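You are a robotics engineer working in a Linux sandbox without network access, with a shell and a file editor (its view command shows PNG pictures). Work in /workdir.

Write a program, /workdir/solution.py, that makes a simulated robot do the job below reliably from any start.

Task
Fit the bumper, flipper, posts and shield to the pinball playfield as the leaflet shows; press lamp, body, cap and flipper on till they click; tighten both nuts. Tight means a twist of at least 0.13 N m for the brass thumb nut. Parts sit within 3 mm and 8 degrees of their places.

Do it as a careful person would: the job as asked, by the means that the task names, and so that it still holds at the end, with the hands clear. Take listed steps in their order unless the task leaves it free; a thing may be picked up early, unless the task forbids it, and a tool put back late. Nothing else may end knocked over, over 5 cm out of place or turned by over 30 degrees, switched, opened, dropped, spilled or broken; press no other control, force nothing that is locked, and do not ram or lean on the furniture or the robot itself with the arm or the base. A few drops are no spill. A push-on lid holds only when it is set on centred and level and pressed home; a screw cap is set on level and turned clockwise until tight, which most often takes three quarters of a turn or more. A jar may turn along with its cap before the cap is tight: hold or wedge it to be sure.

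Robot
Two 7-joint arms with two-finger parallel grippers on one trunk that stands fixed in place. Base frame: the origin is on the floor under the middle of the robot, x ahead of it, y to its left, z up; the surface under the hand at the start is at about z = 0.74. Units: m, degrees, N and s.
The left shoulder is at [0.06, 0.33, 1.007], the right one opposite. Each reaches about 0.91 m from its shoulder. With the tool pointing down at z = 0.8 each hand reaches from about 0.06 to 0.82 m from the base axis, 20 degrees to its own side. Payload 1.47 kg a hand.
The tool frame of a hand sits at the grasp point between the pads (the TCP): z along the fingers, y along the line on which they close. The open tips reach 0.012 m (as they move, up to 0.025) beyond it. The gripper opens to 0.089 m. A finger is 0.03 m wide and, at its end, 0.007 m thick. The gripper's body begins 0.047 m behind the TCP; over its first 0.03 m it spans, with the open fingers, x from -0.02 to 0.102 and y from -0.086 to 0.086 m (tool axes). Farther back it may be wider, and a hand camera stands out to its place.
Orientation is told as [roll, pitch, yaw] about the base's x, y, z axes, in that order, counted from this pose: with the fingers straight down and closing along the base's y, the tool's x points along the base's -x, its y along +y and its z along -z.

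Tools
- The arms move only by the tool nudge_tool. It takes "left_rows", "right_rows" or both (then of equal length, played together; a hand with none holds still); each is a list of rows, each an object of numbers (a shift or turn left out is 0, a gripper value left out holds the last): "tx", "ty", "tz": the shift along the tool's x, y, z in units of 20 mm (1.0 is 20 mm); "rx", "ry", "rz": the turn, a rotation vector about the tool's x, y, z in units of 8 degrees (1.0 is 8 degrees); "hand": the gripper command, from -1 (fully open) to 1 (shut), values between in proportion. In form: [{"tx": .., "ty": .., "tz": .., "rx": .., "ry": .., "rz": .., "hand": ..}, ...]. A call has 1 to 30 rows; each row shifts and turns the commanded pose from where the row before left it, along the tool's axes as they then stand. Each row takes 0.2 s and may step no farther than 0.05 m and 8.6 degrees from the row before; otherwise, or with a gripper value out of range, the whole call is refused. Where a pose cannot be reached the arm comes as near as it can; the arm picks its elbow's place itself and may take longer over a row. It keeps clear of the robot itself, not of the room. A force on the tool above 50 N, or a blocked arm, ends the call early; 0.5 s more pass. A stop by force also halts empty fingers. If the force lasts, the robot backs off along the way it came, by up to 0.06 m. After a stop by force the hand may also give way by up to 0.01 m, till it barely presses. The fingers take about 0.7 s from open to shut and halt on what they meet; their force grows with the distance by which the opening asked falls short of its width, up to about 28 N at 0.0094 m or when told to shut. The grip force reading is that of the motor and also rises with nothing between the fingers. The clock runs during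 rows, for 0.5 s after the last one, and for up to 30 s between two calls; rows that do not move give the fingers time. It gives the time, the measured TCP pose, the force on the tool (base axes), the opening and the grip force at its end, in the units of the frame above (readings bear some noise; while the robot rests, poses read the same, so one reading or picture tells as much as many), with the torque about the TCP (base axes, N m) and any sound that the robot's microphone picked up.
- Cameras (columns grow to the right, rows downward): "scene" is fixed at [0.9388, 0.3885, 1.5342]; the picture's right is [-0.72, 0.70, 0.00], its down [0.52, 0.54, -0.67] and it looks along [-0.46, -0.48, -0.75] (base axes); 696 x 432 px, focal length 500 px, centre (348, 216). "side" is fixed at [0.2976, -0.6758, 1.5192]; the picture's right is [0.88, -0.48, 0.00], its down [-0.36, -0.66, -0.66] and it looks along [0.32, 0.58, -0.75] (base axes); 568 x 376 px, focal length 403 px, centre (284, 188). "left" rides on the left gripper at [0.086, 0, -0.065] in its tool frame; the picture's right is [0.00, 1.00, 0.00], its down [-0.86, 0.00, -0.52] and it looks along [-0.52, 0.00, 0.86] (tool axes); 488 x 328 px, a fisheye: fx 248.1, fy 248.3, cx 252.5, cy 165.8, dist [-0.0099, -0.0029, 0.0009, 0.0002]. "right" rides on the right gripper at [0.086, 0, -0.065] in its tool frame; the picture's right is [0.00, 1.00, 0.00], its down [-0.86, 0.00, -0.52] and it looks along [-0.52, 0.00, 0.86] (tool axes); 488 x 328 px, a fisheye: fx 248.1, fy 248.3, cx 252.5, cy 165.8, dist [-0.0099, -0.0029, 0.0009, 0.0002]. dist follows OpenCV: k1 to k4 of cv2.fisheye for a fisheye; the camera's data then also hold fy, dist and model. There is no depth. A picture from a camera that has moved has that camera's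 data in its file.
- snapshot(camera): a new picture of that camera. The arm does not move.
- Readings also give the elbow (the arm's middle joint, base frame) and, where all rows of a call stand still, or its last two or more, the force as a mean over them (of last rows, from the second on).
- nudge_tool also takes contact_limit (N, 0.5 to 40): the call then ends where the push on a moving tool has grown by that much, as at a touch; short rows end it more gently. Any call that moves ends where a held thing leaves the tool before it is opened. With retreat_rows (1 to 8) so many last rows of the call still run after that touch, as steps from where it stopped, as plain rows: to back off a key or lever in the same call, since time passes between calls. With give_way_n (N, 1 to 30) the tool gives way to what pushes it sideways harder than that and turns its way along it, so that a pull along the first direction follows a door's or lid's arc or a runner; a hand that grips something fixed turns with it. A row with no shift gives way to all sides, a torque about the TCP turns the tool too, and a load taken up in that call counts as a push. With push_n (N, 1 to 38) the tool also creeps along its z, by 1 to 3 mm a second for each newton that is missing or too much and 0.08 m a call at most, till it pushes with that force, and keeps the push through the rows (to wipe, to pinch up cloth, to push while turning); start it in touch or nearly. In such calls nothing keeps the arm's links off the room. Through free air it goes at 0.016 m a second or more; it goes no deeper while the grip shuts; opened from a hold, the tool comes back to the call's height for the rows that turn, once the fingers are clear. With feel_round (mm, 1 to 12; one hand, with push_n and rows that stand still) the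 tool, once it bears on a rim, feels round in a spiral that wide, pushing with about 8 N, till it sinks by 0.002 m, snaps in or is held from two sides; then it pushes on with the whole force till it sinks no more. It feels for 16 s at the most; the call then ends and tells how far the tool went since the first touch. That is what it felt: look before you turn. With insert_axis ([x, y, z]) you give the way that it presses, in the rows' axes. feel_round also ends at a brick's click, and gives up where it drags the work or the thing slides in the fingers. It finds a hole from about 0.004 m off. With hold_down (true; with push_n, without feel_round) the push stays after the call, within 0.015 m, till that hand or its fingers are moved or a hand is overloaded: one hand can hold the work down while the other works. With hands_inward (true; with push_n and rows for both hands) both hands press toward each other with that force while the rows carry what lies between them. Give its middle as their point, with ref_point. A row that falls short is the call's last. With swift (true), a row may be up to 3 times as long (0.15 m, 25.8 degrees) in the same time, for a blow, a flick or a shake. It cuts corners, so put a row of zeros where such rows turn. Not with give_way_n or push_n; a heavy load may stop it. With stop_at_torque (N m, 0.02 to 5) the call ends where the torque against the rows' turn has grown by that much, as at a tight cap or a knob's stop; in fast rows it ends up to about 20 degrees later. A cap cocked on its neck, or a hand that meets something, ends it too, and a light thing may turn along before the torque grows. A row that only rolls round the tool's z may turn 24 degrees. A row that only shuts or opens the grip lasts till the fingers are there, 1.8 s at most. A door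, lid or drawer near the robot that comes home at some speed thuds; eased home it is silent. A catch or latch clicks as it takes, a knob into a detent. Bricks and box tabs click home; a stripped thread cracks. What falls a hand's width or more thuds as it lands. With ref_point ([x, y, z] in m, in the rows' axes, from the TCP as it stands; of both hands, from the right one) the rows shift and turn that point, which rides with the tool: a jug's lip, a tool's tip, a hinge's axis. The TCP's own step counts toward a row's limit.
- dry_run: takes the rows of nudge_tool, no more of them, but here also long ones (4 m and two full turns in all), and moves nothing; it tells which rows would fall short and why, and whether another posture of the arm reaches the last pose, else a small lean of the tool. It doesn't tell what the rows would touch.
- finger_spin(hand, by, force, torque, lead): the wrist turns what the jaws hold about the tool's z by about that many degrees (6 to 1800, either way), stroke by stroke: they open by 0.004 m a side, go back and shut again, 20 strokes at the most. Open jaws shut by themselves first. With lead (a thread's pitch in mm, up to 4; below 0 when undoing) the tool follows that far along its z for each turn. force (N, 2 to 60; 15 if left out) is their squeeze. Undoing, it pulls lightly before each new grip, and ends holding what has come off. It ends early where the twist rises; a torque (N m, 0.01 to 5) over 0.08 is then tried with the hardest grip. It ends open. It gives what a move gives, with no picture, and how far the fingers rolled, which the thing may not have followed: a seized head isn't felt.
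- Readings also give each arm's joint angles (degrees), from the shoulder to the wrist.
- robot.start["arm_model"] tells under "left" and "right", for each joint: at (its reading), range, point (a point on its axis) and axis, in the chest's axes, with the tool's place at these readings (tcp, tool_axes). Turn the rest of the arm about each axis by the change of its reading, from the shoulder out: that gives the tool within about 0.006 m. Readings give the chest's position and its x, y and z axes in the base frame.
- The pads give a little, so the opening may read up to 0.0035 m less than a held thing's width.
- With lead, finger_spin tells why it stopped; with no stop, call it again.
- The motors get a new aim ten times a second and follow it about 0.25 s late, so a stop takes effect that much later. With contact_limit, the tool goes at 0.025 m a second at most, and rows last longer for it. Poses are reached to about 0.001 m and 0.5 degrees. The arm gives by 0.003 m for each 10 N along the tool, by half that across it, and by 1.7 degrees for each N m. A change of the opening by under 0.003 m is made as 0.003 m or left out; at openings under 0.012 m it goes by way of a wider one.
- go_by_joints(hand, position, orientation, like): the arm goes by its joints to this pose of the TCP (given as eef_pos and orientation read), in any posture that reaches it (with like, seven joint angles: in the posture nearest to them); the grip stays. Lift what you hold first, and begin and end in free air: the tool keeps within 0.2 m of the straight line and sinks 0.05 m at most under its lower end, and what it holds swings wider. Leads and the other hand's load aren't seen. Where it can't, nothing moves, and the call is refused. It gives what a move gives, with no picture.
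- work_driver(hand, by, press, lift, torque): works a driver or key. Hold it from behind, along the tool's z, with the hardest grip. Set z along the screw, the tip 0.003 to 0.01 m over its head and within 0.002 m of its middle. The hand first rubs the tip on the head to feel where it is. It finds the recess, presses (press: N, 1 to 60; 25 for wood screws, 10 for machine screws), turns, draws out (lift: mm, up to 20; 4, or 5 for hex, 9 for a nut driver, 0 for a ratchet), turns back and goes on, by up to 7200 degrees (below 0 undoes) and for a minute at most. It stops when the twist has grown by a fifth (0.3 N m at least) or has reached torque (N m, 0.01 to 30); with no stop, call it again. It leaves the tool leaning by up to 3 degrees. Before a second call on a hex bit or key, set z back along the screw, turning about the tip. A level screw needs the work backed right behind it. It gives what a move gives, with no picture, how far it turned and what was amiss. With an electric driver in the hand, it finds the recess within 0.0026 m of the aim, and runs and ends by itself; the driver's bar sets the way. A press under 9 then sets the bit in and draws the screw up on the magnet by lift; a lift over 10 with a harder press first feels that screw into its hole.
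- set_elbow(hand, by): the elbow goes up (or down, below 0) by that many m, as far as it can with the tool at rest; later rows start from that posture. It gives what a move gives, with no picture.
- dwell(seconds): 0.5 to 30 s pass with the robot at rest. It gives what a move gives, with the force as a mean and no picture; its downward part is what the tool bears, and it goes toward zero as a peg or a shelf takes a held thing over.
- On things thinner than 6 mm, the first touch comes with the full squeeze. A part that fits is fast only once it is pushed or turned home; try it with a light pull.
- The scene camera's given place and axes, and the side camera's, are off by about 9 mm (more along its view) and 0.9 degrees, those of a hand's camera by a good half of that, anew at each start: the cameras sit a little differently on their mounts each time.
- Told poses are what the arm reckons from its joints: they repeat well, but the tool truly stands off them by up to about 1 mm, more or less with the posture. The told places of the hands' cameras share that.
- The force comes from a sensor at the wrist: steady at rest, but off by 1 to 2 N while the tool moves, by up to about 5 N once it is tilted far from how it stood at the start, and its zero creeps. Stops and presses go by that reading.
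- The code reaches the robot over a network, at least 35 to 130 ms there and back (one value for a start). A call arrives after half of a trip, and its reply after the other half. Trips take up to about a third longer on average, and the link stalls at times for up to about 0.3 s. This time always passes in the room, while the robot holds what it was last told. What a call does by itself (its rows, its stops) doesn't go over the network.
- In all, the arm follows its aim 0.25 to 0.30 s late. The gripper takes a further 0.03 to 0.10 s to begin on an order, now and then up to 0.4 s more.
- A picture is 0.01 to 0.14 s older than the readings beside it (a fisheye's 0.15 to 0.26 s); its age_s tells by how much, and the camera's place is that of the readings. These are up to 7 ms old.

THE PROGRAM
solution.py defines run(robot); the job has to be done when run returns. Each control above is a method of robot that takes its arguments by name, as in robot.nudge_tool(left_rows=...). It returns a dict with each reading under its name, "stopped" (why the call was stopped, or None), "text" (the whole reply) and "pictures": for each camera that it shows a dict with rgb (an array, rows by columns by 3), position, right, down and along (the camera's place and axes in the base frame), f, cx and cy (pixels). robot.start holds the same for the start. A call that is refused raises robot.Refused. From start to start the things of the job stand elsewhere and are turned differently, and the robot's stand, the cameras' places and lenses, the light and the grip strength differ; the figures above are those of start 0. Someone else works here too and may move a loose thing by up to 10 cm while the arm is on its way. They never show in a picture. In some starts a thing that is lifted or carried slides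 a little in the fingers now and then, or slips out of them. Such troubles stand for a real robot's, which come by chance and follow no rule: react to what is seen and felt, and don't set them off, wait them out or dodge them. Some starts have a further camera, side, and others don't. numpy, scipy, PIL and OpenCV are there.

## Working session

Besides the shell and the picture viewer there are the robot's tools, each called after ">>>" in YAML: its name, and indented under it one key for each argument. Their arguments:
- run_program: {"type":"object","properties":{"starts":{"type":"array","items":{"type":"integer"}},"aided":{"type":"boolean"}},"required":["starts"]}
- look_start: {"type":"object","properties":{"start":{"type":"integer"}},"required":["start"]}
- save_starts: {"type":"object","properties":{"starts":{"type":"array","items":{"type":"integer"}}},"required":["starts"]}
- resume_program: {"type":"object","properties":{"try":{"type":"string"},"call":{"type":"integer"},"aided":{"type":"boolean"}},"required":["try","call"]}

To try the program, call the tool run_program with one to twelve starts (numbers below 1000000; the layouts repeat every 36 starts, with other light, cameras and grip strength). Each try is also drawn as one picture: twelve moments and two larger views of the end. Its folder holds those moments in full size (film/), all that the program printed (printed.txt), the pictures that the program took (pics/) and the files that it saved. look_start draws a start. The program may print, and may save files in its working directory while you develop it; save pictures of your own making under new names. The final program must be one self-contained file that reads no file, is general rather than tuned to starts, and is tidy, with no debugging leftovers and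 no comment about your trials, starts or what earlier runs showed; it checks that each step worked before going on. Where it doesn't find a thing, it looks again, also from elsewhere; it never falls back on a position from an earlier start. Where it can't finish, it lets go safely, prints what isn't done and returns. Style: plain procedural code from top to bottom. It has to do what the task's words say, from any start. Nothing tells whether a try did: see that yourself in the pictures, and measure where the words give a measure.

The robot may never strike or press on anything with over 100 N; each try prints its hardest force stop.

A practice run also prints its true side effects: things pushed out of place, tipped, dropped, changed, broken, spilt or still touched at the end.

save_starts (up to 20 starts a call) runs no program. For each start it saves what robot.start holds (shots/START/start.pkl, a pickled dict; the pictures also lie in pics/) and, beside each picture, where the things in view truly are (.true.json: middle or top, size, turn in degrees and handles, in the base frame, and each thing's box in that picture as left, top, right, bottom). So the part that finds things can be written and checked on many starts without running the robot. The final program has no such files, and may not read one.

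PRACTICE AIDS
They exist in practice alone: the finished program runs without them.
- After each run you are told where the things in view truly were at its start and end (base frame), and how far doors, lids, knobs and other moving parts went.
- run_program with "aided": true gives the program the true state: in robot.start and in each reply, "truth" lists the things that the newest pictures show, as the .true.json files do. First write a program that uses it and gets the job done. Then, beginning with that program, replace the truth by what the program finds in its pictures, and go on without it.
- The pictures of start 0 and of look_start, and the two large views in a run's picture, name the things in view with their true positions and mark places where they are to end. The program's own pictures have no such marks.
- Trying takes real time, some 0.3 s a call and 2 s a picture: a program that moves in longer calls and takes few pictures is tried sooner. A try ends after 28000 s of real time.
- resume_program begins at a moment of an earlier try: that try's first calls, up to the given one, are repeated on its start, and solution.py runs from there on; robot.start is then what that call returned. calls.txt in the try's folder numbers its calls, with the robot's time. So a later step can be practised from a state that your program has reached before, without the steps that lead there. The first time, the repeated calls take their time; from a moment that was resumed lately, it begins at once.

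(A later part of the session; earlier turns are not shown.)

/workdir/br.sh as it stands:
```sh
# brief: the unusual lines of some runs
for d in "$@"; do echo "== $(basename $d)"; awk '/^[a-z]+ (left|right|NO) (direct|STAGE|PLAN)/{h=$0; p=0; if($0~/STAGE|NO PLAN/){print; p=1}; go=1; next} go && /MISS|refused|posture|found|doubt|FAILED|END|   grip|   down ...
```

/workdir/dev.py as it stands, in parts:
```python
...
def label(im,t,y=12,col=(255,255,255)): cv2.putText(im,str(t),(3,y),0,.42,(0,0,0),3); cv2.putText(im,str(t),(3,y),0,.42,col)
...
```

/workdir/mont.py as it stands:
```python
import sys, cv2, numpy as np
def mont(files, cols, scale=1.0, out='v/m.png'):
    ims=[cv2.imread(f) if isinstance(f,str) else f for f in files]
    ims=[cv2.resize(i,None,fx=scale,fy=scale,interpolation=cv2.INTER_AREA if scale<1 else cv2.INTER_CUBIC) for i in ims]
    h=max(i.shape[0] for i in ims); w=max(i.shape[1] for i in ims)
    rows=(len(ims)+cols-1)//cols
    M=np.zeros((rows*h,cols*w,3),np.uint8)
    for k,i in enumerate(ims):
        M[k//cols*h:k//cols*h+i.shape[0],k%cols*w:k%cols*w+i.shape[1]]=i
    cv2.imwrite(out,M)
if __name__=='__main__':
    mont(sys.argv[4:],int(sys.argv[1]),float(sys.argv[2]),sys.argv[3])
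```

>>> run_program:
  starts: [69,72,39,44,81,46,47,48,49,50,53,58]
  aided: true

```text
start 69: the program ran to its end; ended at 1531 s after 896 calls; force stops 0; side effects: none; picture: runs/024_start69/film.png
truly, at the start (base frame, m): pinball playfield piece middle [0.698, 0.113, 0.775], turned -79.0 degrees; skirt spring middle [0.803, 0.409, 0.744], turned -48.0 degrees; yellow bumper skirt middle [0.476, 0.384, 0.748], turned -150.0 degrees; kicker ring middle [0.544, 0.187, 0.753], turned 102.0 degrees; green star post middle [0.55, 0.123, 0.752], turned -11.0 degrees; green star post middle [0.547, -0.09, 0.752], turned 49.0 degrees; green star post middle [0.58, 0.046, 0.752], turned -15.0 degrees; orange slingshot shield middle [0.853, 0.025, 0.759], turned -80.0 degrees; orange bumper lamp middle [0.821, 0.249, 0.746], turned -107.0 degrees; white bumper body middle [0.516, 0.063, 0.755], turned -165.0 degrees; red bumper cap middle [0.556, 0.289, 0.75], turned -99.0 degrees; flipper bat middle [0.633, -0.105, 0.751], turned 53.0 degrees; brass thumb nut middle [0.699, -0.192, 0.746], turned 25.0 degrees; brass thumb nut middle [0.831, -0.179, 0.746], turned -125.0 degrees
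truly, at the end (base frame, m): pinball playfield piece middle [0.667, 0.104, 0.775], turned -89.0 degrees; skirt spring middle [0.686, 0.176, 0.778], turned -107.0 degrees; yellow bumper skirt middle [0.686, 0.176, 0.785], turned -179.0 degrees; kicker ring middle [0.684, 0.176, 0.782], turned 91.0 degrees; green star post middle [0.732, -0.003, 0.786], turned 77.0 degrees; green star post middle [0.727, 0.048, 0.786], turned 66.0 degrees; green star post middle [0.688, 0.003, 0.786], turned -38.0 degrees; orange slingshot shield middle [0.71, 0.022, 0.799], turned -88.0 degrees; orange bumper lamp middle [0.685, 0.177, 0.812], turned 41.0 degrees; white bumper body middle [0.685, 0.177, 0.811], turned -162.0 degrees; red bumper cap middle [0.685, 0.177, 0.83], turned -112.0 degrees; flipper bat middle [0.623, 0.037, 0.787], turned -89.0 degrees; brass thumb nut middle [0.688, 0.003, 0.807], turned -6.0 degrees; brass thumb nut middle [0.732, -0.002, 0.807], turned 153.0 degrees; red player middle [0.454, 0.704, 0.75], turned -79.0 degrees; cracked player middle [0.555, 0.602, 0.75], turned -79.0 degrees
All parts are fitted.

start 72: the program ran to its end; ended at 1045 s after 634 calls; force stops 0; side effects: none; picture: runs/024_start72/film.png
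truly, at the start (base frame, m): pinball playfield piece middle [0.619, -0.082, 0.775], turned -98.0 degrees; skirt spring middle [0.458, 0.057, 0.744], turned 70.0 degrees; yellow bumper skirt middle [0.518, 0.284, 0.748], turned 152.0 degrees; kicker ring middle [0.656, 0.109, 0.753], turned -97.0 degrees; green star post middle [0.446, -0.198, 0.752], turned -137.0 degrees; green star post middle [0.635, -0.406, 0.752], turned 50.0 degrees; green star post middle [0.497, -0.276, 0.752], turned -151.0 degrees; orange slingshot shield middle [0.592, -0.301, 0.759], turned -91.0 degrees; orange bumper lamp middle [0.59, 0.273, 0.746], turned -146.0 degrees; white bumper body middle [0.511, 0.175, 0.755], turned 91.0 degrees; red bumper cap middle [0.483, -0.049, 0.75], turned 17.0 degrees; flipper bat middle [0.424, -0.303, 0.751], turned -8.0 degrees; brass thumb nut middle [0.721, -0.299, 0.746], turned -143.0 degrees; brass thumb nut middle [0.512, -0.453, 0.746], turned -28.0 degrees; drilled oak block middle [0.751, 0.166, 0.749], turned -98.0 degrees; round oak rest middle [0.598, -0.308, 0.749], turned -91.0 degrees
truly, at the end (base frame, m): pinball playfield piece middle [0.617, -0.084, 0.775], turned -99.0 degrees; skirt spring middle [0.648, -0.016, 0.778], turned 35.0 degrees; yellow bumper skirt middle [0.648, -0.016, 0.785], turned 128.0 degrees; kicker ring middle [0.647, -0.015, 0.782], turned 81.0 degrees; green star post middle [0.662, -0.201, 0.786], turned -146.0 degrees; green star post middle [0.666, -0.15, 0.786], turned 72.0 degrees; green star post middle [0.619, -0.188, 0.786], turned -130.0 degrees; orange slingshot shield middle [0.644, -0.172, 0.799], turned -99.0 degrees; orange bumper lamp middle [0.648, -0.016, 0.812], turned 89.0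 degrees; white bumper body middle [0.648, -0.016, 0.811], turned 38.0 degrees; red bumper cap middle [0.648, -0.016, 0.83], turned 23.0 degrees; flipper bat middle [0.562, -0.142, 0.787], turned -99.0 degrees; brass thumb nut middle [0.662, -0.2, 0.807], turned 117.0 degrees; brass thumb nut middle [0.619, -0.187, 0.807], turned -12.0 degrees
All parts are fitted.

start 39: the program ran to its end; ended at 850 s after 571 calls; force stops 0; side effects: none; picture: runs/024_start39/film.png
truly, at the start (base frame, m): pinball playfield piece middle [0.508, 0.243, 0.775], turned -15.0 degrees; skirt spring middle [0.417, 0.061, 0.744], turned 143.0 degrees; yellow bumper skirt middle [0.411, 0.563, 0.748], turned -94.0 degrees; kicker ring middle [0.627, 0.627, 0.762], turned 64.0 degrees; green star post middle [0.638, 0.025, 0.752], turned -14.0 degrees; green star post middle [0.709, 0.067, 0.752], turned -91.0 degrees; green star post middle [0.486, 0.052, 0.752], turned 4.0 degrees; orange slingshot shield middle [0.562, -0.021, 0.759], turned -80.0 degrees; orange bumper lamp middle [0.33, 0.526, 0.746], turned -12.0 degrees; white bumper body middle [0.494, 0.459, 0.755], turned -173.0 degrees; red bumper cap middle [0.407, 0.431, 0.75], turned -72.0 degrees; flipper bat middle [0.464, -0.024, 0.751], turned -27.0 degrees; brass thumb nut middle [0.447, -0.159, 0.746], turned 45.0 degrees; brass thumb nut middle [0.64, 0.08, 0.746], turned -157.0 degrees; round oak rest middle [0.569, -0.026, 0.749], turned -80.0 degrees; drilled oak block middle [0.645, 0.526, 0.749], turned -74.0 degrees
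truly, at the end (base frame, m): pinball playfield piece middle [0.509, 0.242, 0.775], turned -15.0 degrees; skirt spring middle [0.444, 0.28, 0.778], turned 173.0 degrees; yellow bumper skirt middle [0.445, 0.28, 0.785], turned -139.0 degrees; kicker ring middle [0.445, 0.28, 0.782], turned -15.0 degrees; green star post middle [0.58, 0.283, 0.786], turned 1.0 degrees; green star post middle [0.63, 0.274, 0.786], turned -91.0 degrees; green star post middle [0.612, 0.233, 0.786], turned 19.0 degrees; orange slingshot shield middle [0.599, 0.26, 0.799], turned -15.0 degrees; orange bumper lamp middle [0.444, 0.28, 0.812], turned 60.0 degrees; white bumper body middle [0.444, 0.28, 0.811], turned 82.0 degrees; red bumper cap middle [0.444, 0.28, 0.83], turned -102.0 degrees; flipper bat middle [0.56, 0.181, 0.787], turned -16.0 degrees; brass thumb nut middle [0.612, 0.233, 0.807], turned 57.0 degrees; brass thumb nut middle [0.629, 0.274, 0.807], turned -146.0 degrees; cracked player middle [0.458, 0.716, 0.75], turned -82.0 degrees; red player middle [0.362, 0.823, 0.75], turned -82.0 degrees
All parts are fitted.

start 44: the program ran to its end; ended at 1314 s after 752 calls; force stops 0; side effects: none; picture: runs/024_start44/film.png
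truly, at the start (base frame, m): pinball playfield piece middle [0.621, -0.129, 0.775], turned -103.0 degrees; skirt spring middle [0.48, -0.069, 0.744], turned 9.0 degrees; yellow bumper skirt middle [0.647, 0.058, 0.748], turned -74.0 degrees; kicker ring middle [0.9, 0.09, 0.753], turned -166.0 degrees; green star post middle [0.488, -0.352, 0.752], turned -41.0 degrees; green star post middle [0.748, -0.298, 0.752], turned -16.0 degrees; green star post middle [0.484, -0.233, 0.752], turned -127.0 degrees; orange slingshot shield middle [0.622, -0.344, 0.759], turned -129.0 degrees; orange bumper lamp middle [0.758, -0.17, 0.746], turned 162.0 degrees; white bumper body middle [0.625, 0.153, 0.755], turned -134.0 degrees; red bumper cap middle [0.697, 0.257, 0.75], turned 109.0 degrees; flipper bat middle [0.433, -0.455, 0.751], turned 137.0 degrees; brass thumb nut middle [0.447, -0.357, 0.746], turned -2.0 degrees; brass thumb nut middle [0.61, -0.438, 0.746], turned 124.0 degrees; round oak rest middle [0.623, -0.353, 0.749], turned -129.0 degrees; drilled oak block middle [0.772, 0.109, 0.749], turned -103.0 degrees
truly, at the end (base frame, m): pinball playfield piece middle [0.618, -0.129, 0.775], turned -104.0 degrees; yellow bumper skirt middle [0.655, -0.064, 0.785], turned -88.0 degrees; kicker ring middle [0.656, -0.064, 0.782], turned 76.0 degrees; green star post middle [0.66, -0.199, 0.786], turned -26.0 degrees; green star post middle [0.652, -0.249, 0.786], turned -165.0 degrees; green star post middle [0.611, -0.232, 0.786], turned -111.0 degrees; orange slingshot shield middle [0.637, -0.219, 0.799], turned -104.0 degrees; white bumper body middle [0.654, -0.064, 0.811], turned -43.0 degrees; red bumper cap middle [0.654, -0.064, 0.83], turned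 -10.0 degrees; flipper bat middle [0.557, -0.182, 0.787], turned -104.0 degrees; brass thumb nut middle [0.652, -0.249, 0.807], turned -35.0 degrees; brass thumb nut middle [0.611, -0.233, 0.807], turned 104.0 degrees
All parts are fitted.

start 81: the program ran to its end; ended at 1275 s after 755 calls; force stops 0; side effects: none; picture: runs/024_start81/film.png
truly, at the start (base frame, m): pinball playfield piece middle [0.653, 0.053, 0.775], turned -7.0 degrees; skirt spring middle [0.415, 0.408, 0.744], turned -17.0 degrees; yellow bumper skirt middle [0.588, 0.233, 0.748], turned 86.0 degrees; kicker ring middle [0.702, 0.307, 0.758], turned 11.0 degrees; green star post middle [0.486, -0.219, 0.752], turned -24.0 degrees; green star post middle [0.585, -0.221, 0.752], turned 177.0 degrees; green star post middle [0.484, 0.019, 0.752], turned 91.0 degrees; orange slingshot shield middle [0.773, -0.133, 0.759], turned -87.0 degrees; orange bumper lamp middle [0.534, 0.362, 0.746], turned 145.0 degrees; white bumper body middle [0.504, 0.207, 0.755], turned 180.0 degrees; red bumper cap middle [0.51, 0.444, 0.75], turned 57.0 degrees; flipper bat middle [0.563, -0.134, 0.751], turned -103.0 degrees; brass thumb nut middle [0.625, -0.141, 0.746], turned -66.0 degrees; brass thumb nut middle [0.662, -0.222, 0.746], turned -112.0 degrees; drilled oak block middle [0.703, 0.335, 0.749], turned -83.0 degrees; cracked player middle [0.568, 0.6, 0.75], turned -88.0 degrees
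truly, at the end (base frame, m): pinball playfield piece middle [0.652, 0.053, 0.775], turned -7.0 degrees; skirt spring middle [0.584, 0.082, 0.778], turned -30.0 degrees; yellow bumper skirt middle [0.583, 0.082, 0.785], turned 70.0 degrees; kicker ring middle [0.584, 0.083, 0.782], turned -7.0 degrees; green star post middle [0.717, 0.103, 0.786], turned -1.0 degrees; green star post middle [0.756, 0.058, 0.786], turned -159.0 degrees; green star post middle [0.767, 0.101, 0.786], turned 69.0 degrees; orange slingshot shield middle [0.74, 0.082, 0.799], turned -7.0 degrees; orange bumper lamp middle [0.583, 0.082, 0.812], turned -82.0 degrees; white bumper body middle [0.583, 0.082, 0.811], turned 172.0 degrees; red bumper cap middle [0.583, 0.082, 0.83], turned 19.0 degrees; flipper bat middle [0.712, -0.001, 0.787], turned -6.0 degrees; brass thumb nut middle [0.756, 0.058, 0.807], turned -63.0 degrees; brass thumb nut middle [0.767, 0.101, 0.807], turned -135.0 degrees; red player middle [0.483, 0.717, 0.75], turned -88.0 degrees
All parts are fitted.

start 46: the program ran to its end; ended at 949 s after 609 calls; force stops 0; side effects: none; picture: runs/024_start46/film.png
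truly, at the start (base frame, m): pinball playfield piece middle [0.632, 0.075, 0.775], turned -103.0 degrees; skirt spring middle [0.677, 0.372, 0.744], turned 91.0 degrees; yellow bumper skirt middle [0.439, 0.137, 0.748], turned -60.0 degrees; kicker ring middle [0.73, 0.281, 0.759], turned 106.0 degrees; green star post middle [0.573, -0.299, 0.752], turned -61.0 degrees; green star post middle [0.483, -0.006, 0.752], turned 87.0 degrees; green star post middle [0.643, -0.271, 0.752], turned -33.0 degrees; orange slingshot shield middle [0.623, -0.184, 0.759], turned -81.0 degrees; orange bumper lamp middle [0.447, 0.398, 0.746], turned -103.0 degrees; white bumper body middle [0.489, 0.32, 0.755], turned 109.0 degrees; red bumper cap middle [0.535, 0.399, 0.75], turned -105.0 degrees; flipper bat middle [0.493, -0.193, 0.751], turned 77.0 degrees; brass thumb nut middle [0.472, -0.257, 0.746], turned 55.0 degrees; brass thumb nut middle [0.423, -0.074, 0.746], turned 26.0 degrees; round oak rest middle [0.629, -0.189, 0.749], turned -81.0 degrees; drilled oak block middle [0.75, 0.337, 0.749], turned -92.0 degrees
truly, at the end (base frame, m): pinball playfield piece middle [0.629, 0.074, 0.775], turned -104.0 degrees; skirt spring middle [0.666, 0.139, 0.778], turned 62.0 degrees; yellow bumper skirt middle [0.666, 0.139, 0.785], turned -44.0 degrees; kicker ring middle [0.665, 0.14, 0.782], turned 76.0 degrees; green star post middle [0.664, -0.045, 0.786], turned -29.0 degrees; green star post middle [0.671, 0.004, 0.786], turned 72.0 degrees; green star post middle [0.622, -0.029, 0.786], turned -2.0 degrees; orange slingshot shield middle [0.648, -0.016, 0.799], turned -104.0 degrees; orange bumper lamp middle [0.666, 0.139, 0.812], turned -95.0 degrees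; white bumper body middle [0.666, 0.139, 0.811], turned 95.0 degrees; red bumper cap middle [0.666, 0.139, 0.83], turned -135.0 degrees; flipper bat middle [0.568, 0.021, 0.787], turned -103.0 degrees; brass thumb nut middle [0.663, -0.046, 0.807], turned 7.0 degrees; brass thumb nut middle [0.622, -0.029, 0.807], turned 24.0 degrees
All parts are fitted.

start 47: the program ran to its end; ended at 1718 s after 1117 calls; force stops 0; side effects: none; picture: runs/024_start47/film.png
truly, at the start (base frame, m): pinball playfield piece middle [0.612, 0.112, 0.775], turned 6.0 degrees; skirt spring middle [0.421, 0.124, 0.744], turned 56.0 degrees; yellow bumper skirt middle [0.423, 0.021, 0.748], turned 102.0 degrees; kicker ring middle [0.678, 0.379, 0.758], turned 37.0 degrees; green star post middle [0.758, -0.011, 0.752], turned 165.0 degrees; green star post middle [0.518, -0.057, 0.752], turned 120.0 degrees; green star post middle [0.924, -0.273, 0.752], turned 29.0 degrees; orange slingshot shield middle [0.668, -0.065, 0.759], turned -56.0 degrees; orange bumper lamp middle [0.76, 0.306, 0.746], turned -100.0 degrees; white bumper body middle [0.468, 0.366, 0.755], turned 160.0 degrees; red bumper cap middle [0.496, 0.279, 0.75], turned 89.0 degrees; flipper bat middle [0.443, -0.172, 0.751], turned -60.0 degrees; brass thumb nut middle [0.69, -0.242, 0.746], turned -70.0 degrees; brass thumb nut middle [0.804, -0.244, 0.746], turned -123.0 degrees; round oak rest middle [0.677, -0.067, 0.749], turned -56.0 degrees; drilled oak block middle [0.675, 0.323, 0.749], turned -88.0 degrees
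truly, at the end (base frame, m): pinball playfield piece middle [0.612, 0.112, 0.775], turned 6.0 degrees; yellow bumper skirt middle [0.538, 0.124, 0.785], turned 93.0 degrees; kicker ring middle [0.539, 0.124, 0.782], turned 6.0 degrees; green star post middle [0.712, 0.14, 0.786], turned -174.0 degrees; green star post middle [0.664, 0.176, 0.786], turned 155.0 degrees; green star post middle [0.713, 0.185, 0.786], turned 129.0 degrees; orange slingshot shield middle [0.69, 0.16, 0.799], turned 6.0 degrees; white bumper body middle [0.538, 0.124, 0.811], turned 135.0 degrees; red bumper cap middle [0.538, 0.124, 0.83], turned 60.0 degrees; flipper bat middle [0.682, 0.073, 0.787], turned 5.0 degrees; brass thumb nut middle [0.711, 0.14, 0.807], turned -141.0 degrees; brass thumb nut middle [0.819, -0.246, 0.746], turned -139.0 degrees; red player middle [0.457, 0.67, 0.75], turned -88.0 degrees; cracked player middle [0.542, 0.553, 0.75], turned -88.0 degrees; red player middle [0.537, 0.673, 0.75], turned -88.0 degrees
Not done: nut

start 48: the program ran to its end; ended at 1051 s after 661 calls; force stops 0; side effects: none; picture: runs/024_start48/film.png
truly, at the start (base frame, m): pinball playfield piece middle [0.65, -0.058, 0.775], turned -102.0 degrees; skirt spring middle [0.523, 0.011, 0.744], turned 155.0 degrees; yellow bumper skirt middle [0.626, 0.329, 0.748], turned -8.0 degrees; kicker ring middle [0.551, 0.136, 0.753], turned 107.0 degrees; green star post middle [0.463, -0.09, 0.752], turned 72.0 degrees; green star post middle [0.536, -0.323, 0.752], turned 140.0 degrees; green star post middle [0.458, -0.162, 0.752], turned -24.0 degrees; orange slingshot shield middle [0.666, -0.262, 0.759], turned -104.0 degrees; orange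 bumper lamp middle [0.795, -0.041, 0.746], turned -53.0 degrees; white bumper body middle [0.644, 0.211, 0.755], turned 138.0 degrees; red bumper cap middle [0.753, 0.307, 0.75], turned -27.0 degrees; flipper bat middle [0.845, -0.429, 0.751], turned -148.0 degrees; brass thumb nut middle [0.704, -0.349, 0.746], turned -150.0 degrees; brass thumb nut middle [0.756, -0.209, 0.746], turned 46.0 degrees; round oak rest middle [0.67, -0.27, 0.749], turned -104.0 degrees
truly, at the end (base frame, m): pinball playfield piece middle [0.649, -0.058, 0.775], turned -103.0 degrees; skirt spring middle [0.684, 0.008, 0.778], turned 170.0 degrees; yellow bumper skirt middle [0.684, 0.008, 0.785], turned -36.0 degrees; kicker ring middle [0.682, 0.008, 0.782], turned 77.0 degrees; green star post middle [0.644, -0.162, 0.786], turned 60.0 degrees; green star post middle [0.692, -0.127, 0.786], turned 158.0 degrees; green star post middle [0.686, -0.177, 0.786], turned -37.0 degrees; orange slingshot shield middle [0.669, -0.148, 0.799], turned -103.0 degrees; orange bumper lamp middle [0.684, 0.008, 0.812], turned 28.0 degrees; white bumper body middle [0.684, 0.008, 0.811], turned 123.0 degrees; red bumper cap middle [0.684, 0.008, 0.83], turned -39.0 degrees; flipper bat middle [0.589, -0.112, 0.787], turned -102.0 degrees; brass thumb nut middle [0.644, -0.162, 0.807], turned -120.0 degrees; brass thumb nut middle [0.685, -0.177, 0.807], turned 29.0 degrees
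All parts are fitted.

start 49: the program ran to its end; ended at 928 s after 604 calls; force stops 0; side effects: none; picture: runs/024_start49/film.png
truly, at the start (base frame, m): pinball playfield piece middle [0.675, -0.056, 0.775], turned -96.0 degrees; skirt spring middle [0.515, 0.204, 0.744], turned 136.0 degrees; yellow bumper skirt middle [0.528, -0.016, 0.748], turned -40.0 degrees; kicker ring middle [0.566, 0.169, 0.753], turned -99.0 degrees; green star post middle [0.732, -0.434, 0.752], turned -36.0 degrees; green star post middle [0.635, -0.381, 0.752], turned -41.0 degrees; green star post middle [0.543, -0.102, 0.752], turned 170.0 degrees; orange slingshot shield middle [0.601, -0.251, 0.759], turned -98.0 degrees; orange bumper lamp middle [0.818, -0.071, 0.746], turned 117.0 degrees; white bumper body middle [0.675, 0.235, 0.755], turned 129.0 degrees; red bumper cap middle [0.745, 0.322, 0.75], turned -108.0 degrees; flipper bat middle [0.475, -0.22, 0.751], turned -43.0 degrees; brass thumb nut middle [0.831, -0.38, 0.746], turned 173.0 degrees; brass thumb nut middle [0.658, -0.301, 0.746], turned 96.0 degrees; round oak rest middle [0.606, -0.258, 0.749], turned -98.0 degrees; drilled oak block middle [0.783, 0.189, 0.749], turned -97.0 degrees
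truly, at the end (base frame, m): pinball playfield piece middle [0.674, -0.056, 0.775], turned -97.0 degrees; skirt spring middle [0.703, 0.013, 0.778], turned -96.0 degrees; yellow bumper skirt middle [0.703, 0.013, 0.785], turned -32.0 degrees; kicker ring middle [0.704, 0.012, 0.782], turned 83.0 degrees; green star post middle [0.724, -0.121, 0.786], turned 2.0 degrees; green star post middle [0.679, -0.16, 0.786], turned -33.0 degrees; green star post middle [0.722, -0.171, 0.786], turned 177.0 degrees; orange slingshot shield middle [0.703, -0.143, 0.799], turned -98.0 degrees; orange bumper lamp middle [0.702, 0.013, 0.812], turned 34.0 degrees; white bumper body middle [0.702, 0.013, 0.811], turned 122.0 degrees; red bumper cap middle [0.702, 0.013, 0.83], turned -100.0 degrees; flipper bat middle [0.62, -0.116, 0.787], turned -97.0 degrees; brass thumb nut middle [0.722, -0.171, 0.807], turned 145.0 degrees; brass thumb nut middle [0.679, -0.16, 0.807], turned 86.0 degrees
All parts are fitted.

start 50: the program ran to its end; ended at 1011 s after 632 calls; force stops 0; side effects: none; picture: runs/024_start50/film.png
truly, at the start (base frame, m): pinball playfield piece middle [0.632, -0.111, 0.775], turned -102.0 degrees; skirt spring middle [0.519, 0.029, 0.744], turned 149.0 degrees; yellow bumper skirt middle [0.663, 0.176, 0.748], turned -69.0 degrees; kicker ring middle [0.759, 0.09, 0.759], turned 161.0 degrees; green star post middle [0.759, -0.218, 0.752], turned -25.0 degrees; green star post middle [0.531, -0.494, 0.752], turned 167.0 degrees; green star post middle [0.45, -0.328, 0.752], turned -136.0 degrees; orange slingshot shield middle [0.678, -0.386, 0.759], turned -87.0 degrees; orange bumper lamp middle [0.6, 0.254,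 0.746], turned 171.0 degrees; white bumper body middle [0.494, -0.033, 0.755], turned -36.0 degrees; red bumper cap middle [0.59, 0.092, 0.75], turned -153.0 degrees; flipper bat middle [0.477, -0.2, 0.751], turned -85.0 degrees; brass thumb nut middle [0.612, -0.373, 0.746], turned -79.0 degrees; brass thumb nut middle [0.578, -0.282, 0.746], turned -109.0 degrees; round oak rest middle [0.685, -0.392, 0.749], turned -87.0 degrees; drilled oak block middle [0.754, 0.105, 0.749], turned -85.0 degrees
truly, at the end (base frame, m): pinball playfield piece middle [0.631, -0.111, 0.775], turned -102.0 degrees; skirt spring middle [0.665, -0.045, 0.778], turned 123.0 degrees; yellow bumper skirt middle [0.666, -0.045, 0.785], turned -81.0 degrees; kicker ring middle [0.666, -0.045, 0.782], turned 77.0 degrees; green star post middle [0.67, -0.23, 0.786], turned -67.0 degrees; green star post middle [0.676, -0.181, 0.786], turned -161.0 degrees; green star post middle [0.627, -0.215, 0.786], turned -118.0 degrees; orange slingshot shield middle [0.654, -0.202, 0.799], turned -102.0 degrees; orange bumper lamp middle [0.666, -0.045, 0.812], turned 77.0 degrees; white bumper body middle [0.666, -0.045, 0.811], turned -51.0 degrees; red bumper cap middle [0.666, -0.045, 0.83], turned 165.0 degrees; flipper bat middle [0.572, -0.166, 0.787], turned -101.0 degrees; brass thumb nut middle [0.628, -0.215, 0.807], turned -138.0 degrees; brass thumb nut middle [0.669, -0.23, 0.807], turned 144.0 degrees
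All parts are fitted.

start 53: the program ran to its end; ended at 1016 s after 634 calls; force stops 0; side effects: none; picture: runs/024_start53/film.png
truly, at the start (base frame, m): pinball playfield piece middle [0.641, 0.004, 0.775], turned 93.0 degrees; skirt spring middle [0.631, 0.275, 0.744], turned -72.0 degrees; yellow bumper skirt middle [0.445, 0.266, 0.748], turned -53.0 degrees; kicker ring middle [0.707, 0.241, 0.758], turned 44.0 degrees; green star post middle [0.468, -0.055, 0.752], turned 150.0 degrees; green star post middle [0.601, -0.223, 0.752], turned -68.0 degrees; green star post middle [0.652, -0.275, 0.752], turned 6.0 degrees; orange slingshot shield middle [0.72, -0.203, 0.759], turned -103.0 degrees; orange bumper lamp middle [0.788, 0.261, 0.746], turned 107.0 degrees; white bumper body middle [0.542, 0.229, 0.755], turned 54.0 degrees; red bumper cap middle [0.478, 0.386, 0.75], turned 145.0 degrees; flipper bat middle [0.45, -0.18, 0.751], turned 9.0 degrees; brass thumb nut middle [0.562, -0.272, 0.746], turned -134.0 degrees; brass thumb nut middle [0.518, -0.202, 0.746], turned -54.0 degrees; round oak rest middle [0.724, -0.21, 0.749], turned -103.0 degrees; drilled oak block middle [0.707, 0.268, 0.749], turned -79.0 degrees
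truly, at the end (base frame, m): pinball playfield piece middle [0.641, 0.005, 0.775], turned 92.0 degrees; skirt spring middle [0.624, -0.067, 0.778], turned -113.0 degrees; yellow bumper skirt middle [0.625, -0.068, 0.785], turned -81.0 degrees; kicker ring middle [0.623, -0.068, 0.782], turned -88.0 degrees; green star post middle [0.581, 0.06, 0.786], turned 168.0 degrees; green star post middle [0.575, 0.11, 0.786], turned -36.0 degrees; green star post middle [0.619, 0.106, 0.786], turned 39.0 degrees; orange slingshot shield middle [0.598, 0.086, 0.799], turned 93.0 degrees; orange bumper lamp middle [0.624, -0.068, 0.812], turned 50.0 degrees; white bumper body middle [0.624, -0.068, 0.811], turned 26.0 degrees; red bumper cap middle [0.624, -0.068, 0.83], turned 88.0 degrees; flipper bat middle [0.685, 0.073, 0.787], turned 93.0 degrees; brass thumb nut middle [0.575, 0.11, 0.807], turned -134.0 degrees; brass thumb nut middle [0.619, 0.106, 0.807], turned -55.0 degrees; red player middle [0.503, 0.638, 0.75], turned -91.0 degrees
All parts are fitted.

start 58: the program ran to its end; ended at 1031 s after 623 calls; force stops 0; side effects: none; picture: runs/024_start58/film.png
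truly, at the start (base frame, m): pinball playfield piece middle [0.579, 0.037, 0.775], turned 159.0 degrees; skirt spring middle [0.525, 0.246, 0.744], turned -153.0 degrees; yellow bumper skirt middle [0.434, 0.256, 0.748], turned 131.0 degrees; kicker ring middle [0.803, 0.261, 0.753], turned 109.0 degrees; green star post middle [0.724, -0.179, 0.752], turned -50.0 degrees; green star post middle [0.441, -0.145, 0.752], turned 158.0 degrees; green star post middle [0.59, -0.134, 0.752], turned -49.0 degrees; orange slingshot shield middle [0.676, -0.25, 0.759], turned -96.0 degrees; orange bumper lamp middle [0.381, 0.356, 0.746], turned 95.0 degrees; white bumper body middle [0.622, 0.226, 0.755], turned -100.0 degrees; red bumper cap middle [0.501, 0.356, 0.75], turned 16.0 degrees; flipper bat middle [0.58, -0.264, 0.751], turned -66.0 degrees; brass thumb nut middle [0.44, -0.27, 0.746], turned 86.0 degrees; brass thumb nut middle [0.59, -0.339, 0.746], turned -79.0 degrees; round oak rest middle [0.682, -0.257, 0.749], turned -96.0 degrees; drilled oak block middle [0.691, 0.276, 0.749], turned -86.0 degrees
truly, at the end (base frame, m): pinball playfield piece middle [0.578, 0.037, 0.775], turned 159.0 degrees; skirt spring middle [0.639, -0.008, 0.778], turned -174.0 degrees; yellow bumper skirt middle [0.639, -0.007, 0.785], turned 88.0 degrees; kicker ring middle [0.639, -0.006, 0.782], turned 159.0 degrees; green star post middle [0.456, 0.017, 0.786], turned -42.0 degrees; green star post middle [0.477, 0.056, 0.786], turned 167.0 degrees; green star post middle [0.504, 0.003, 0.786], turned -24.0 degrees; orange slingshot shield middle [0.487, 0.029, 0.799], turned 159.0 degrees; white bumper body middle [0.639, -0.007, 0.811], turned -46.0 degrees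; red bumper cap middle [0.639, -0.007, 0.83], turned -20.0 degrees; flipper bat middle [0.533, 0.103, 0.787], turned 159.0 degrees; brass thumb nut middle [0.455, 0.017, 0.807], turned 166.0 degrees; brass thumb nut middle [0.477, 0.056, 0.807], turned -97.0 degrees; red player middle [0.449, 0.624, 0.75], turned -86.0 degrees; red player middle [0.529, 0.629, 0.75], turned -86.0 degrees; cracked player middle [0.536, 0.509, 0.75], turned -86.0 degrees
All parts are fitted.
```

```bash
cd /workdir; sed -n '/tight /,$p' runs/024_start47/log.txt | sed -E "s/ +/ /g; s/\[ /[/g; s/ \]/]/g" | cut -c1-125 | head -30; for s in 69 44 81; do echo == $s; grep -E "STAGE|NO PLAN|MISS|FAILED|thud|refused|slid|found.*true" runs/024_start$s/log.txt | sed -E "s/ +/ /g; s/\[ /[/g; s/ \]/]/g" | cut -c1-100; done; grep -c -E "MISS|STAGE|thud|refused" runs/024_*/log.txt | sed 's/runs.024_start//; s/.log.txt//' | tr '\n' ' '
```

```text
 tight 0.3 turns 5.89
nut right direct c6.5 w19/33 az75 t45 > az36 t45 tilt 0>0 t 899.9 n 609
 resight 0.85 [-0.6 -0.4 0. -0. 0. -0.]
 board 52 0.13 [174.6 -47.5 0.2 0. -0. 96.5]
 board 73 0.14 [217.3 6.1 0.3 0. 0. -54.7]
 MISS True 0.0196
 set down [156.3 -370.6 -33.5] F [0.4 0.3 0.7] op 0.0196 ['touch']
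 found nut 0.8 [0.806 -0.242 0.75] 0 true [-0.1 -1.9 -0.4] tilt 0
nut right direct c11.5 w19/33 az75 t45 > az36 t45 tilt 0>0 t 961.4 n 646
 resight 0.87 [-0.3 0.1 0. -0. 0. 0.]
 board 68 0.17 [175.9 -53.9 0.5 0. -0. 98.2]
 board 89 0.18 [218.1 2.5 0.7 -0. -0. -53.1]
 MISS True 0.0196
 set down [157.2 -370.7 -33.6] F [0.3 0.2 1.1] op 0.0192 ['touch']
 found nut 0.82 [0.807 -0.242 0.75] 0 true [-0.4 -2.1 -0.4] tilt 0
nut right direct c16.5 w19/33 az75 t45 > az36 t45 tilt 0>0 t 1022.5 n 682
 resight 0.86 [-0.2 0.1 0. -0. 0. 0.]
 board 51 0.13 [173.6 -47.8 0.8 0. 0. 97.]
 board 71 0.14 [217.4 -1.9 0.5 -0. 0. -53.5]
 MISS True 0.0192
 set down [158.3 -371. -29.8] F [0.5 0.1 1.] op 0.0192 ['touch']
 found nut 0.81 [0.808 -0.243 0.75] 0 true [-0.3 -2.1 -0.4] tilt 0
nut right direct c21.5 w19/33 az75 t45 > az36 t45 tilt 0>0 t 1082.0 n 718
 resight 0.88 [-0.6 -0.1 0. -0. 0. 0.]
 board 64 0.16 [174.8 -48.4 1.4 -0. 0. 97.6]
 board 71 0.14 [216.9 4.2 0.5 -0. -0. -53.9]
 MISS True 0.0189
 set down [159.3 -373.2 -32.1] F [0.3 0. 0.6] op 0.0189 ['touch']
 found nut 0.83 [0.809 -0.245 0.75] 0 true [-0.8 -2. -0.4] tilt 0
nut right direct c26.5 w19/33 az75 t45 > az36 t45 tilt 0>0 t 1141.7 n 754
== 69
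lamp left STAGE rough c2.3 w26/40 az-16 t20 > az-46 t20 tilt 90>90 t 236.1 n 153
 found lamp 0.69 [0.588 -0.205 0.746] 90 true [0. -0.3 -0.4] tilt 90
lamp right STAGE c4.3 w13/27 az44 t-0 > az-0 t-0 tilt 90>90 t 285.5 n 179
 found lamp 0.59 [0.549 -0.022 0.746] 90 true [-0.2 -0.3 0.] tilt 90
shield NO PLAN t 645.5 n 438
 found shield 0.77 [0.861 0.019 0.761] 0 true [-1.5 -0.6 -0.7] tilt 0
shield NO PLAN t 681.9 n 447
 slid [109.9 4.3 15.4] F [1.4 1.3 0.5] op 0.0564 []
 found shield 0.76 [0.861 0.019 0.761] 0 true [-1.5 -0.7 -0.7] tilt 0
shield left STAGE rough c8.1 w68/82 az-12 t51 > az48 t51 tilt 0>0 t 745.0 n 468
 found shield 0.62 [0.559 -0.091 0.743] 0 true [-0.9 1.4 -0.8] tilt 0
 MISS False 0.0
 found shield 0.67 [0.583 -0.108 0.743] 0 true [-0.6 1.1 -0.9] tilt 0
== 44
ring left STAGE rough c3.2 w5/19 az0 t45 > az60 t45 tilt 56>56 t 265.9 n 148
 found ring 0.46 [0.671 0.056 0.764] 57 true [0.8 -0.5 0.7] tilt 57
lamp right STAGE c6.3 w13/27 az166 t-10 > az-90 t-10 tilt 90>90 t 535.8 n 249
 found lamp 0.52 [0.473 -0.016 0.746] 90 true [1.2 -0.3 -0.2] tilt 90
== 81
 MISS False 0.0359
 found spring 0.49 [0.455 0.338 0.745] 0 true [0.8 0.5 -0.] tilt 0
39:0 44:2 46:0 47:17 48:3 49:1 50:1 53:3 58:1 69:4 72:0 81:1 
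```

```bash
cd /workdir && ls runs/024_start47/pics | grep png | awk -F_ '$1>600 && $1<640' | tr '\n' ' '; ls runs/024_start47/pics | grep -c png; grep -n "board" runs/024_start47/log.txt | sed -n '24,34p'; sed -n '/^def track_print/,/^def fit_mount/p' src/c_board.py; sed -n '/^def match_print/,/^def /p' src/c_board.py
```

```text
151
153:   board 0 0.0 [0. 0. 0. 0. 0. 0.]
159:   board 85 0.87 [ 0.8  1.9 -0.8 -0.  -0.1  0.4]
164:   board 81 0.86 [-0.5 -0.3 -0.8 -0.  -0.1 -0.1]
168:   board 58 0.83 [-1.9 -2.   0.3 -0.  -0.  -0.6]
172:   board 214 0.93 [ 1.   0.2  0.7 -0.  -0.   0.1]
176:   board 0 0.0 [0. 0. 0. 0. 0. 0.]
177:   board 0 0.0 [0. 0. 0. 0. 0. 0.]
183:   board 205 0.95 [ 0.3  0.4  0.4 -0.   0.   0.2]
186:   board 319 0.98 [ 0.2  0.   0.3  0.  -0.   0. ]
188:   board 295 0.99 [-0.1 -0.2 -0.6 -0.  -0.1 -0.1]
209:   board 52 0.13 [174.6 -47.5   0.2   0.   -0.   96.5]
def track_print(view, board, reaches=(5, 3, 2), slack=(4, 4, 2, 0.3, 0.3, 1.5)):
    """Refines the playfield's pose in one view; slack tells how far off it may be."""
    x = np.zeros(6)
    for reach in reaches:
        pixels, across, found, shown = find_print_edges(view, board @ twist(x), reach)
        used = PRINT.kinds != ("ray" if reach > 5 else "rim")
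        found &= used
        points, pixels, across = PRINT.points[found], pixels[found], across[found]

        def misses(x):
            return ((project(view, apply(board @ twist(x), points)) - pixels) * across).sum(1)

        def costs(x):
            return np.r_[soften(misses(x) * 6 / reach), x / slack]

        if found.sum() < 40:
            return SimpleNamespace(pose=board, count=0, share=0.0)
        x = least_squares(costs, x, method="lm", max_nfev=70).x
    good = abs(misses(x)) < 0.5
    return SimpleNamespace(pose=board @ twist(x), points=points[good], pixels=pixels[good], across=across[good],
                           count=good.sum(), share=good.sum() / (shown & used).sum())


def soften(misses):
    """Residuals whose squares grow only slowly for outliers."""
    return np.sign(misses) * np.sqrt(np.log1p(misses ** 2))
def match_print(view, near=None):
    """Searches a view for the playfield, anywhere or close to a pose; gives (pose, score)."""
    step = 0.004 if near is None else 0.002
    template = draw_print(step)
    template = pattern(template, np.ones(template.shape[:2], bool), 0.012 / step)
    z = TABLE_Z + BOARD_TOP
    if near is None:
        grid = plane_grid((0.25, -0.5), (1.0, 0.7), step, z)
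        yaws = np.arange(0, 360, 6)
    else:
        grid = plane_grid(near[:2, 3] - 0.2, near[:2, 3] + 0.2, step, z)
        yaws = heading(near[:, 0]) + np.arange(-8, 8.1, 2)
    image = pattern(*flatten(view, grid, 0.6), 0.012 / step)
    size = int(0.33 / step) | 1
    best = (None, -1.0)
    for yaw in yaws:
        spin = turn("z", yaw)[:2, :2]
        offset = (size - 1) / 2 - spin @ (np.array(template.shape[1::-1]) - 1) / 2
        turned = cv2.warpAffine(template, np.c_[spin, offset], (size, size))
        scores = cv2.matchTemplate(image, turned, cv2.TM_CCORR) / (turned ** 2).sum()
        row, column = np.unravel_index(scores.argmax(), scores.shape)
        if scores[row, column] > best[1]:
            best = (upright(*grid[row + size // 2, column + size // 2], yaw), scores[row, column])
    return best


def print_edges():
```

```bash
cd /workdir && sed -n '149,180p' runs/024_start47/log.txt | sed -E "s/ +/ /g; s/\[ /[/g; s/ \]/]/g" | cut -c1-110; cat > t60.py <<'E'
from dev import *
import json
d='runs/024_start47'; snaps=[int(l.split()[0]) for l in open(d+'/calls.txt') if 'snapshot' in l]
fs=[f for f in sorted(glob.glob(d+'/pics/*.png')) if '000_' not in f]; print(len(snaps),len(fs),fs[:3])
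ims=[]
for n,f in zip(snaps,fs):
    if 620<n<632: im=cv2.imread(f); label(im,f'{n} {f[-14:]}'); ims.append(im)
mont(ims,2)
E
python3 t60.py
```

```text
 seated 0.54 true [0.3 0.6 -0.1] tilt 0
post right direct c4.9 w15/29 az15 t45 > az6 t45 tilt 0>0 t 536.5 n 382
 resight 0.75 [1.3 0. 0. 0. 0. 0.]
 board 0 0.0 [0. 0. 0. 0. 0. 0.]
 board 0 0.0 [0. 0. 0. 0. 0. 0.]
 MISS True 0.0143
 set down [271.8 -410.4 -33.1] F [0.3 0.2 0.8] op 0.0143 ['touch']
 found post 0.53 [0.925 -0.269 0.755] 0 true [0.1 -3.2 0.] tilt 0
post right direct c6.3 w15/29 az-15 t51 > az81 t51 tilt 0>0 t 594.7 n 418
 resight 0.71 [0.6 0.6 0. 0. 0. 0.]
 board 85 0.87 [0.8 1.9 -0.8 -0. -0.1 0.4]
 inhand 0.45 [0.4 0.1 0.1 -0. 0. -0.] true [-2.3 -1.9 0.8] tilt 1
 touch [108.2 62.1 35.9] F [-0.3 0.3 0.3] op 0.0143 ['touch']
 shove [105.6 63. 25.1] F [2.4 -0.9 0.6] op 0.0143 []
 touch [106. 63.2 0.4] F [-0.3 0.6 2.] op 0.0143 []
 board 81 0.86 [-0.5 -0.3 -0.8 -0. -0.1 -0.1]
 seated 0.49 true [-1. -0.9 1.6] tilt 0
shield left direct c3.2 w63/77 az-52 t10 > az11 t10 tilt 0>0 t 638.8 n 448
 resight 0.8 [0.1 -0.2 -0. 0. -0. -0.1]
 board 58 0.83 [-1.9 -2. 0.3 -0. -0. -0.6]
 inhand 0.81 [-0.3 -0.3 -0.4 -0.4 -0. 0.1] true [0.3 0.4 0.1] tilt 0
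 touch [90.1 45.7 24.8] F [0. 0.5 0.5] op 0.0626 ['touch']
 inhand 0.8 [-0.1 -0.1 0. -0. 0.4 -0.1] true [0. 0.8 1.] tilt 0
 board 214 0.93 [1. 0.2 0.7 -0. -0. 0.1]
 seated 0.8 true [-0.3 0.3 0.1] tilt 0
nut right direct c3.5 w19/33 az30 t28 > az36 t29 tilt 0>0 t 675.7 n 474
 resight 0.69 [0.9 -0.2 0. -0. -0. -0.]
 board 0 0.0 [0. 0. 0. 0. 0. 0.]
 board 0 0.0 [0. 0. 0. 0. 0. 0.]
 MISS True 0.0196
 set down [156.6 -369.3 -33.3] F [0. 0. 0.2] op 0.0192 ['touch']
 found nut 0.85 [0.805 -0.242 0.75] 0 true [-0.7 -1.2 -0.4] tilt 0
147 147 ['runs/024_start47/pics/009_left.png', 'runs/024_start47/pics/012_left.png', 'runs/024_start47/pics/016_left.png']
```

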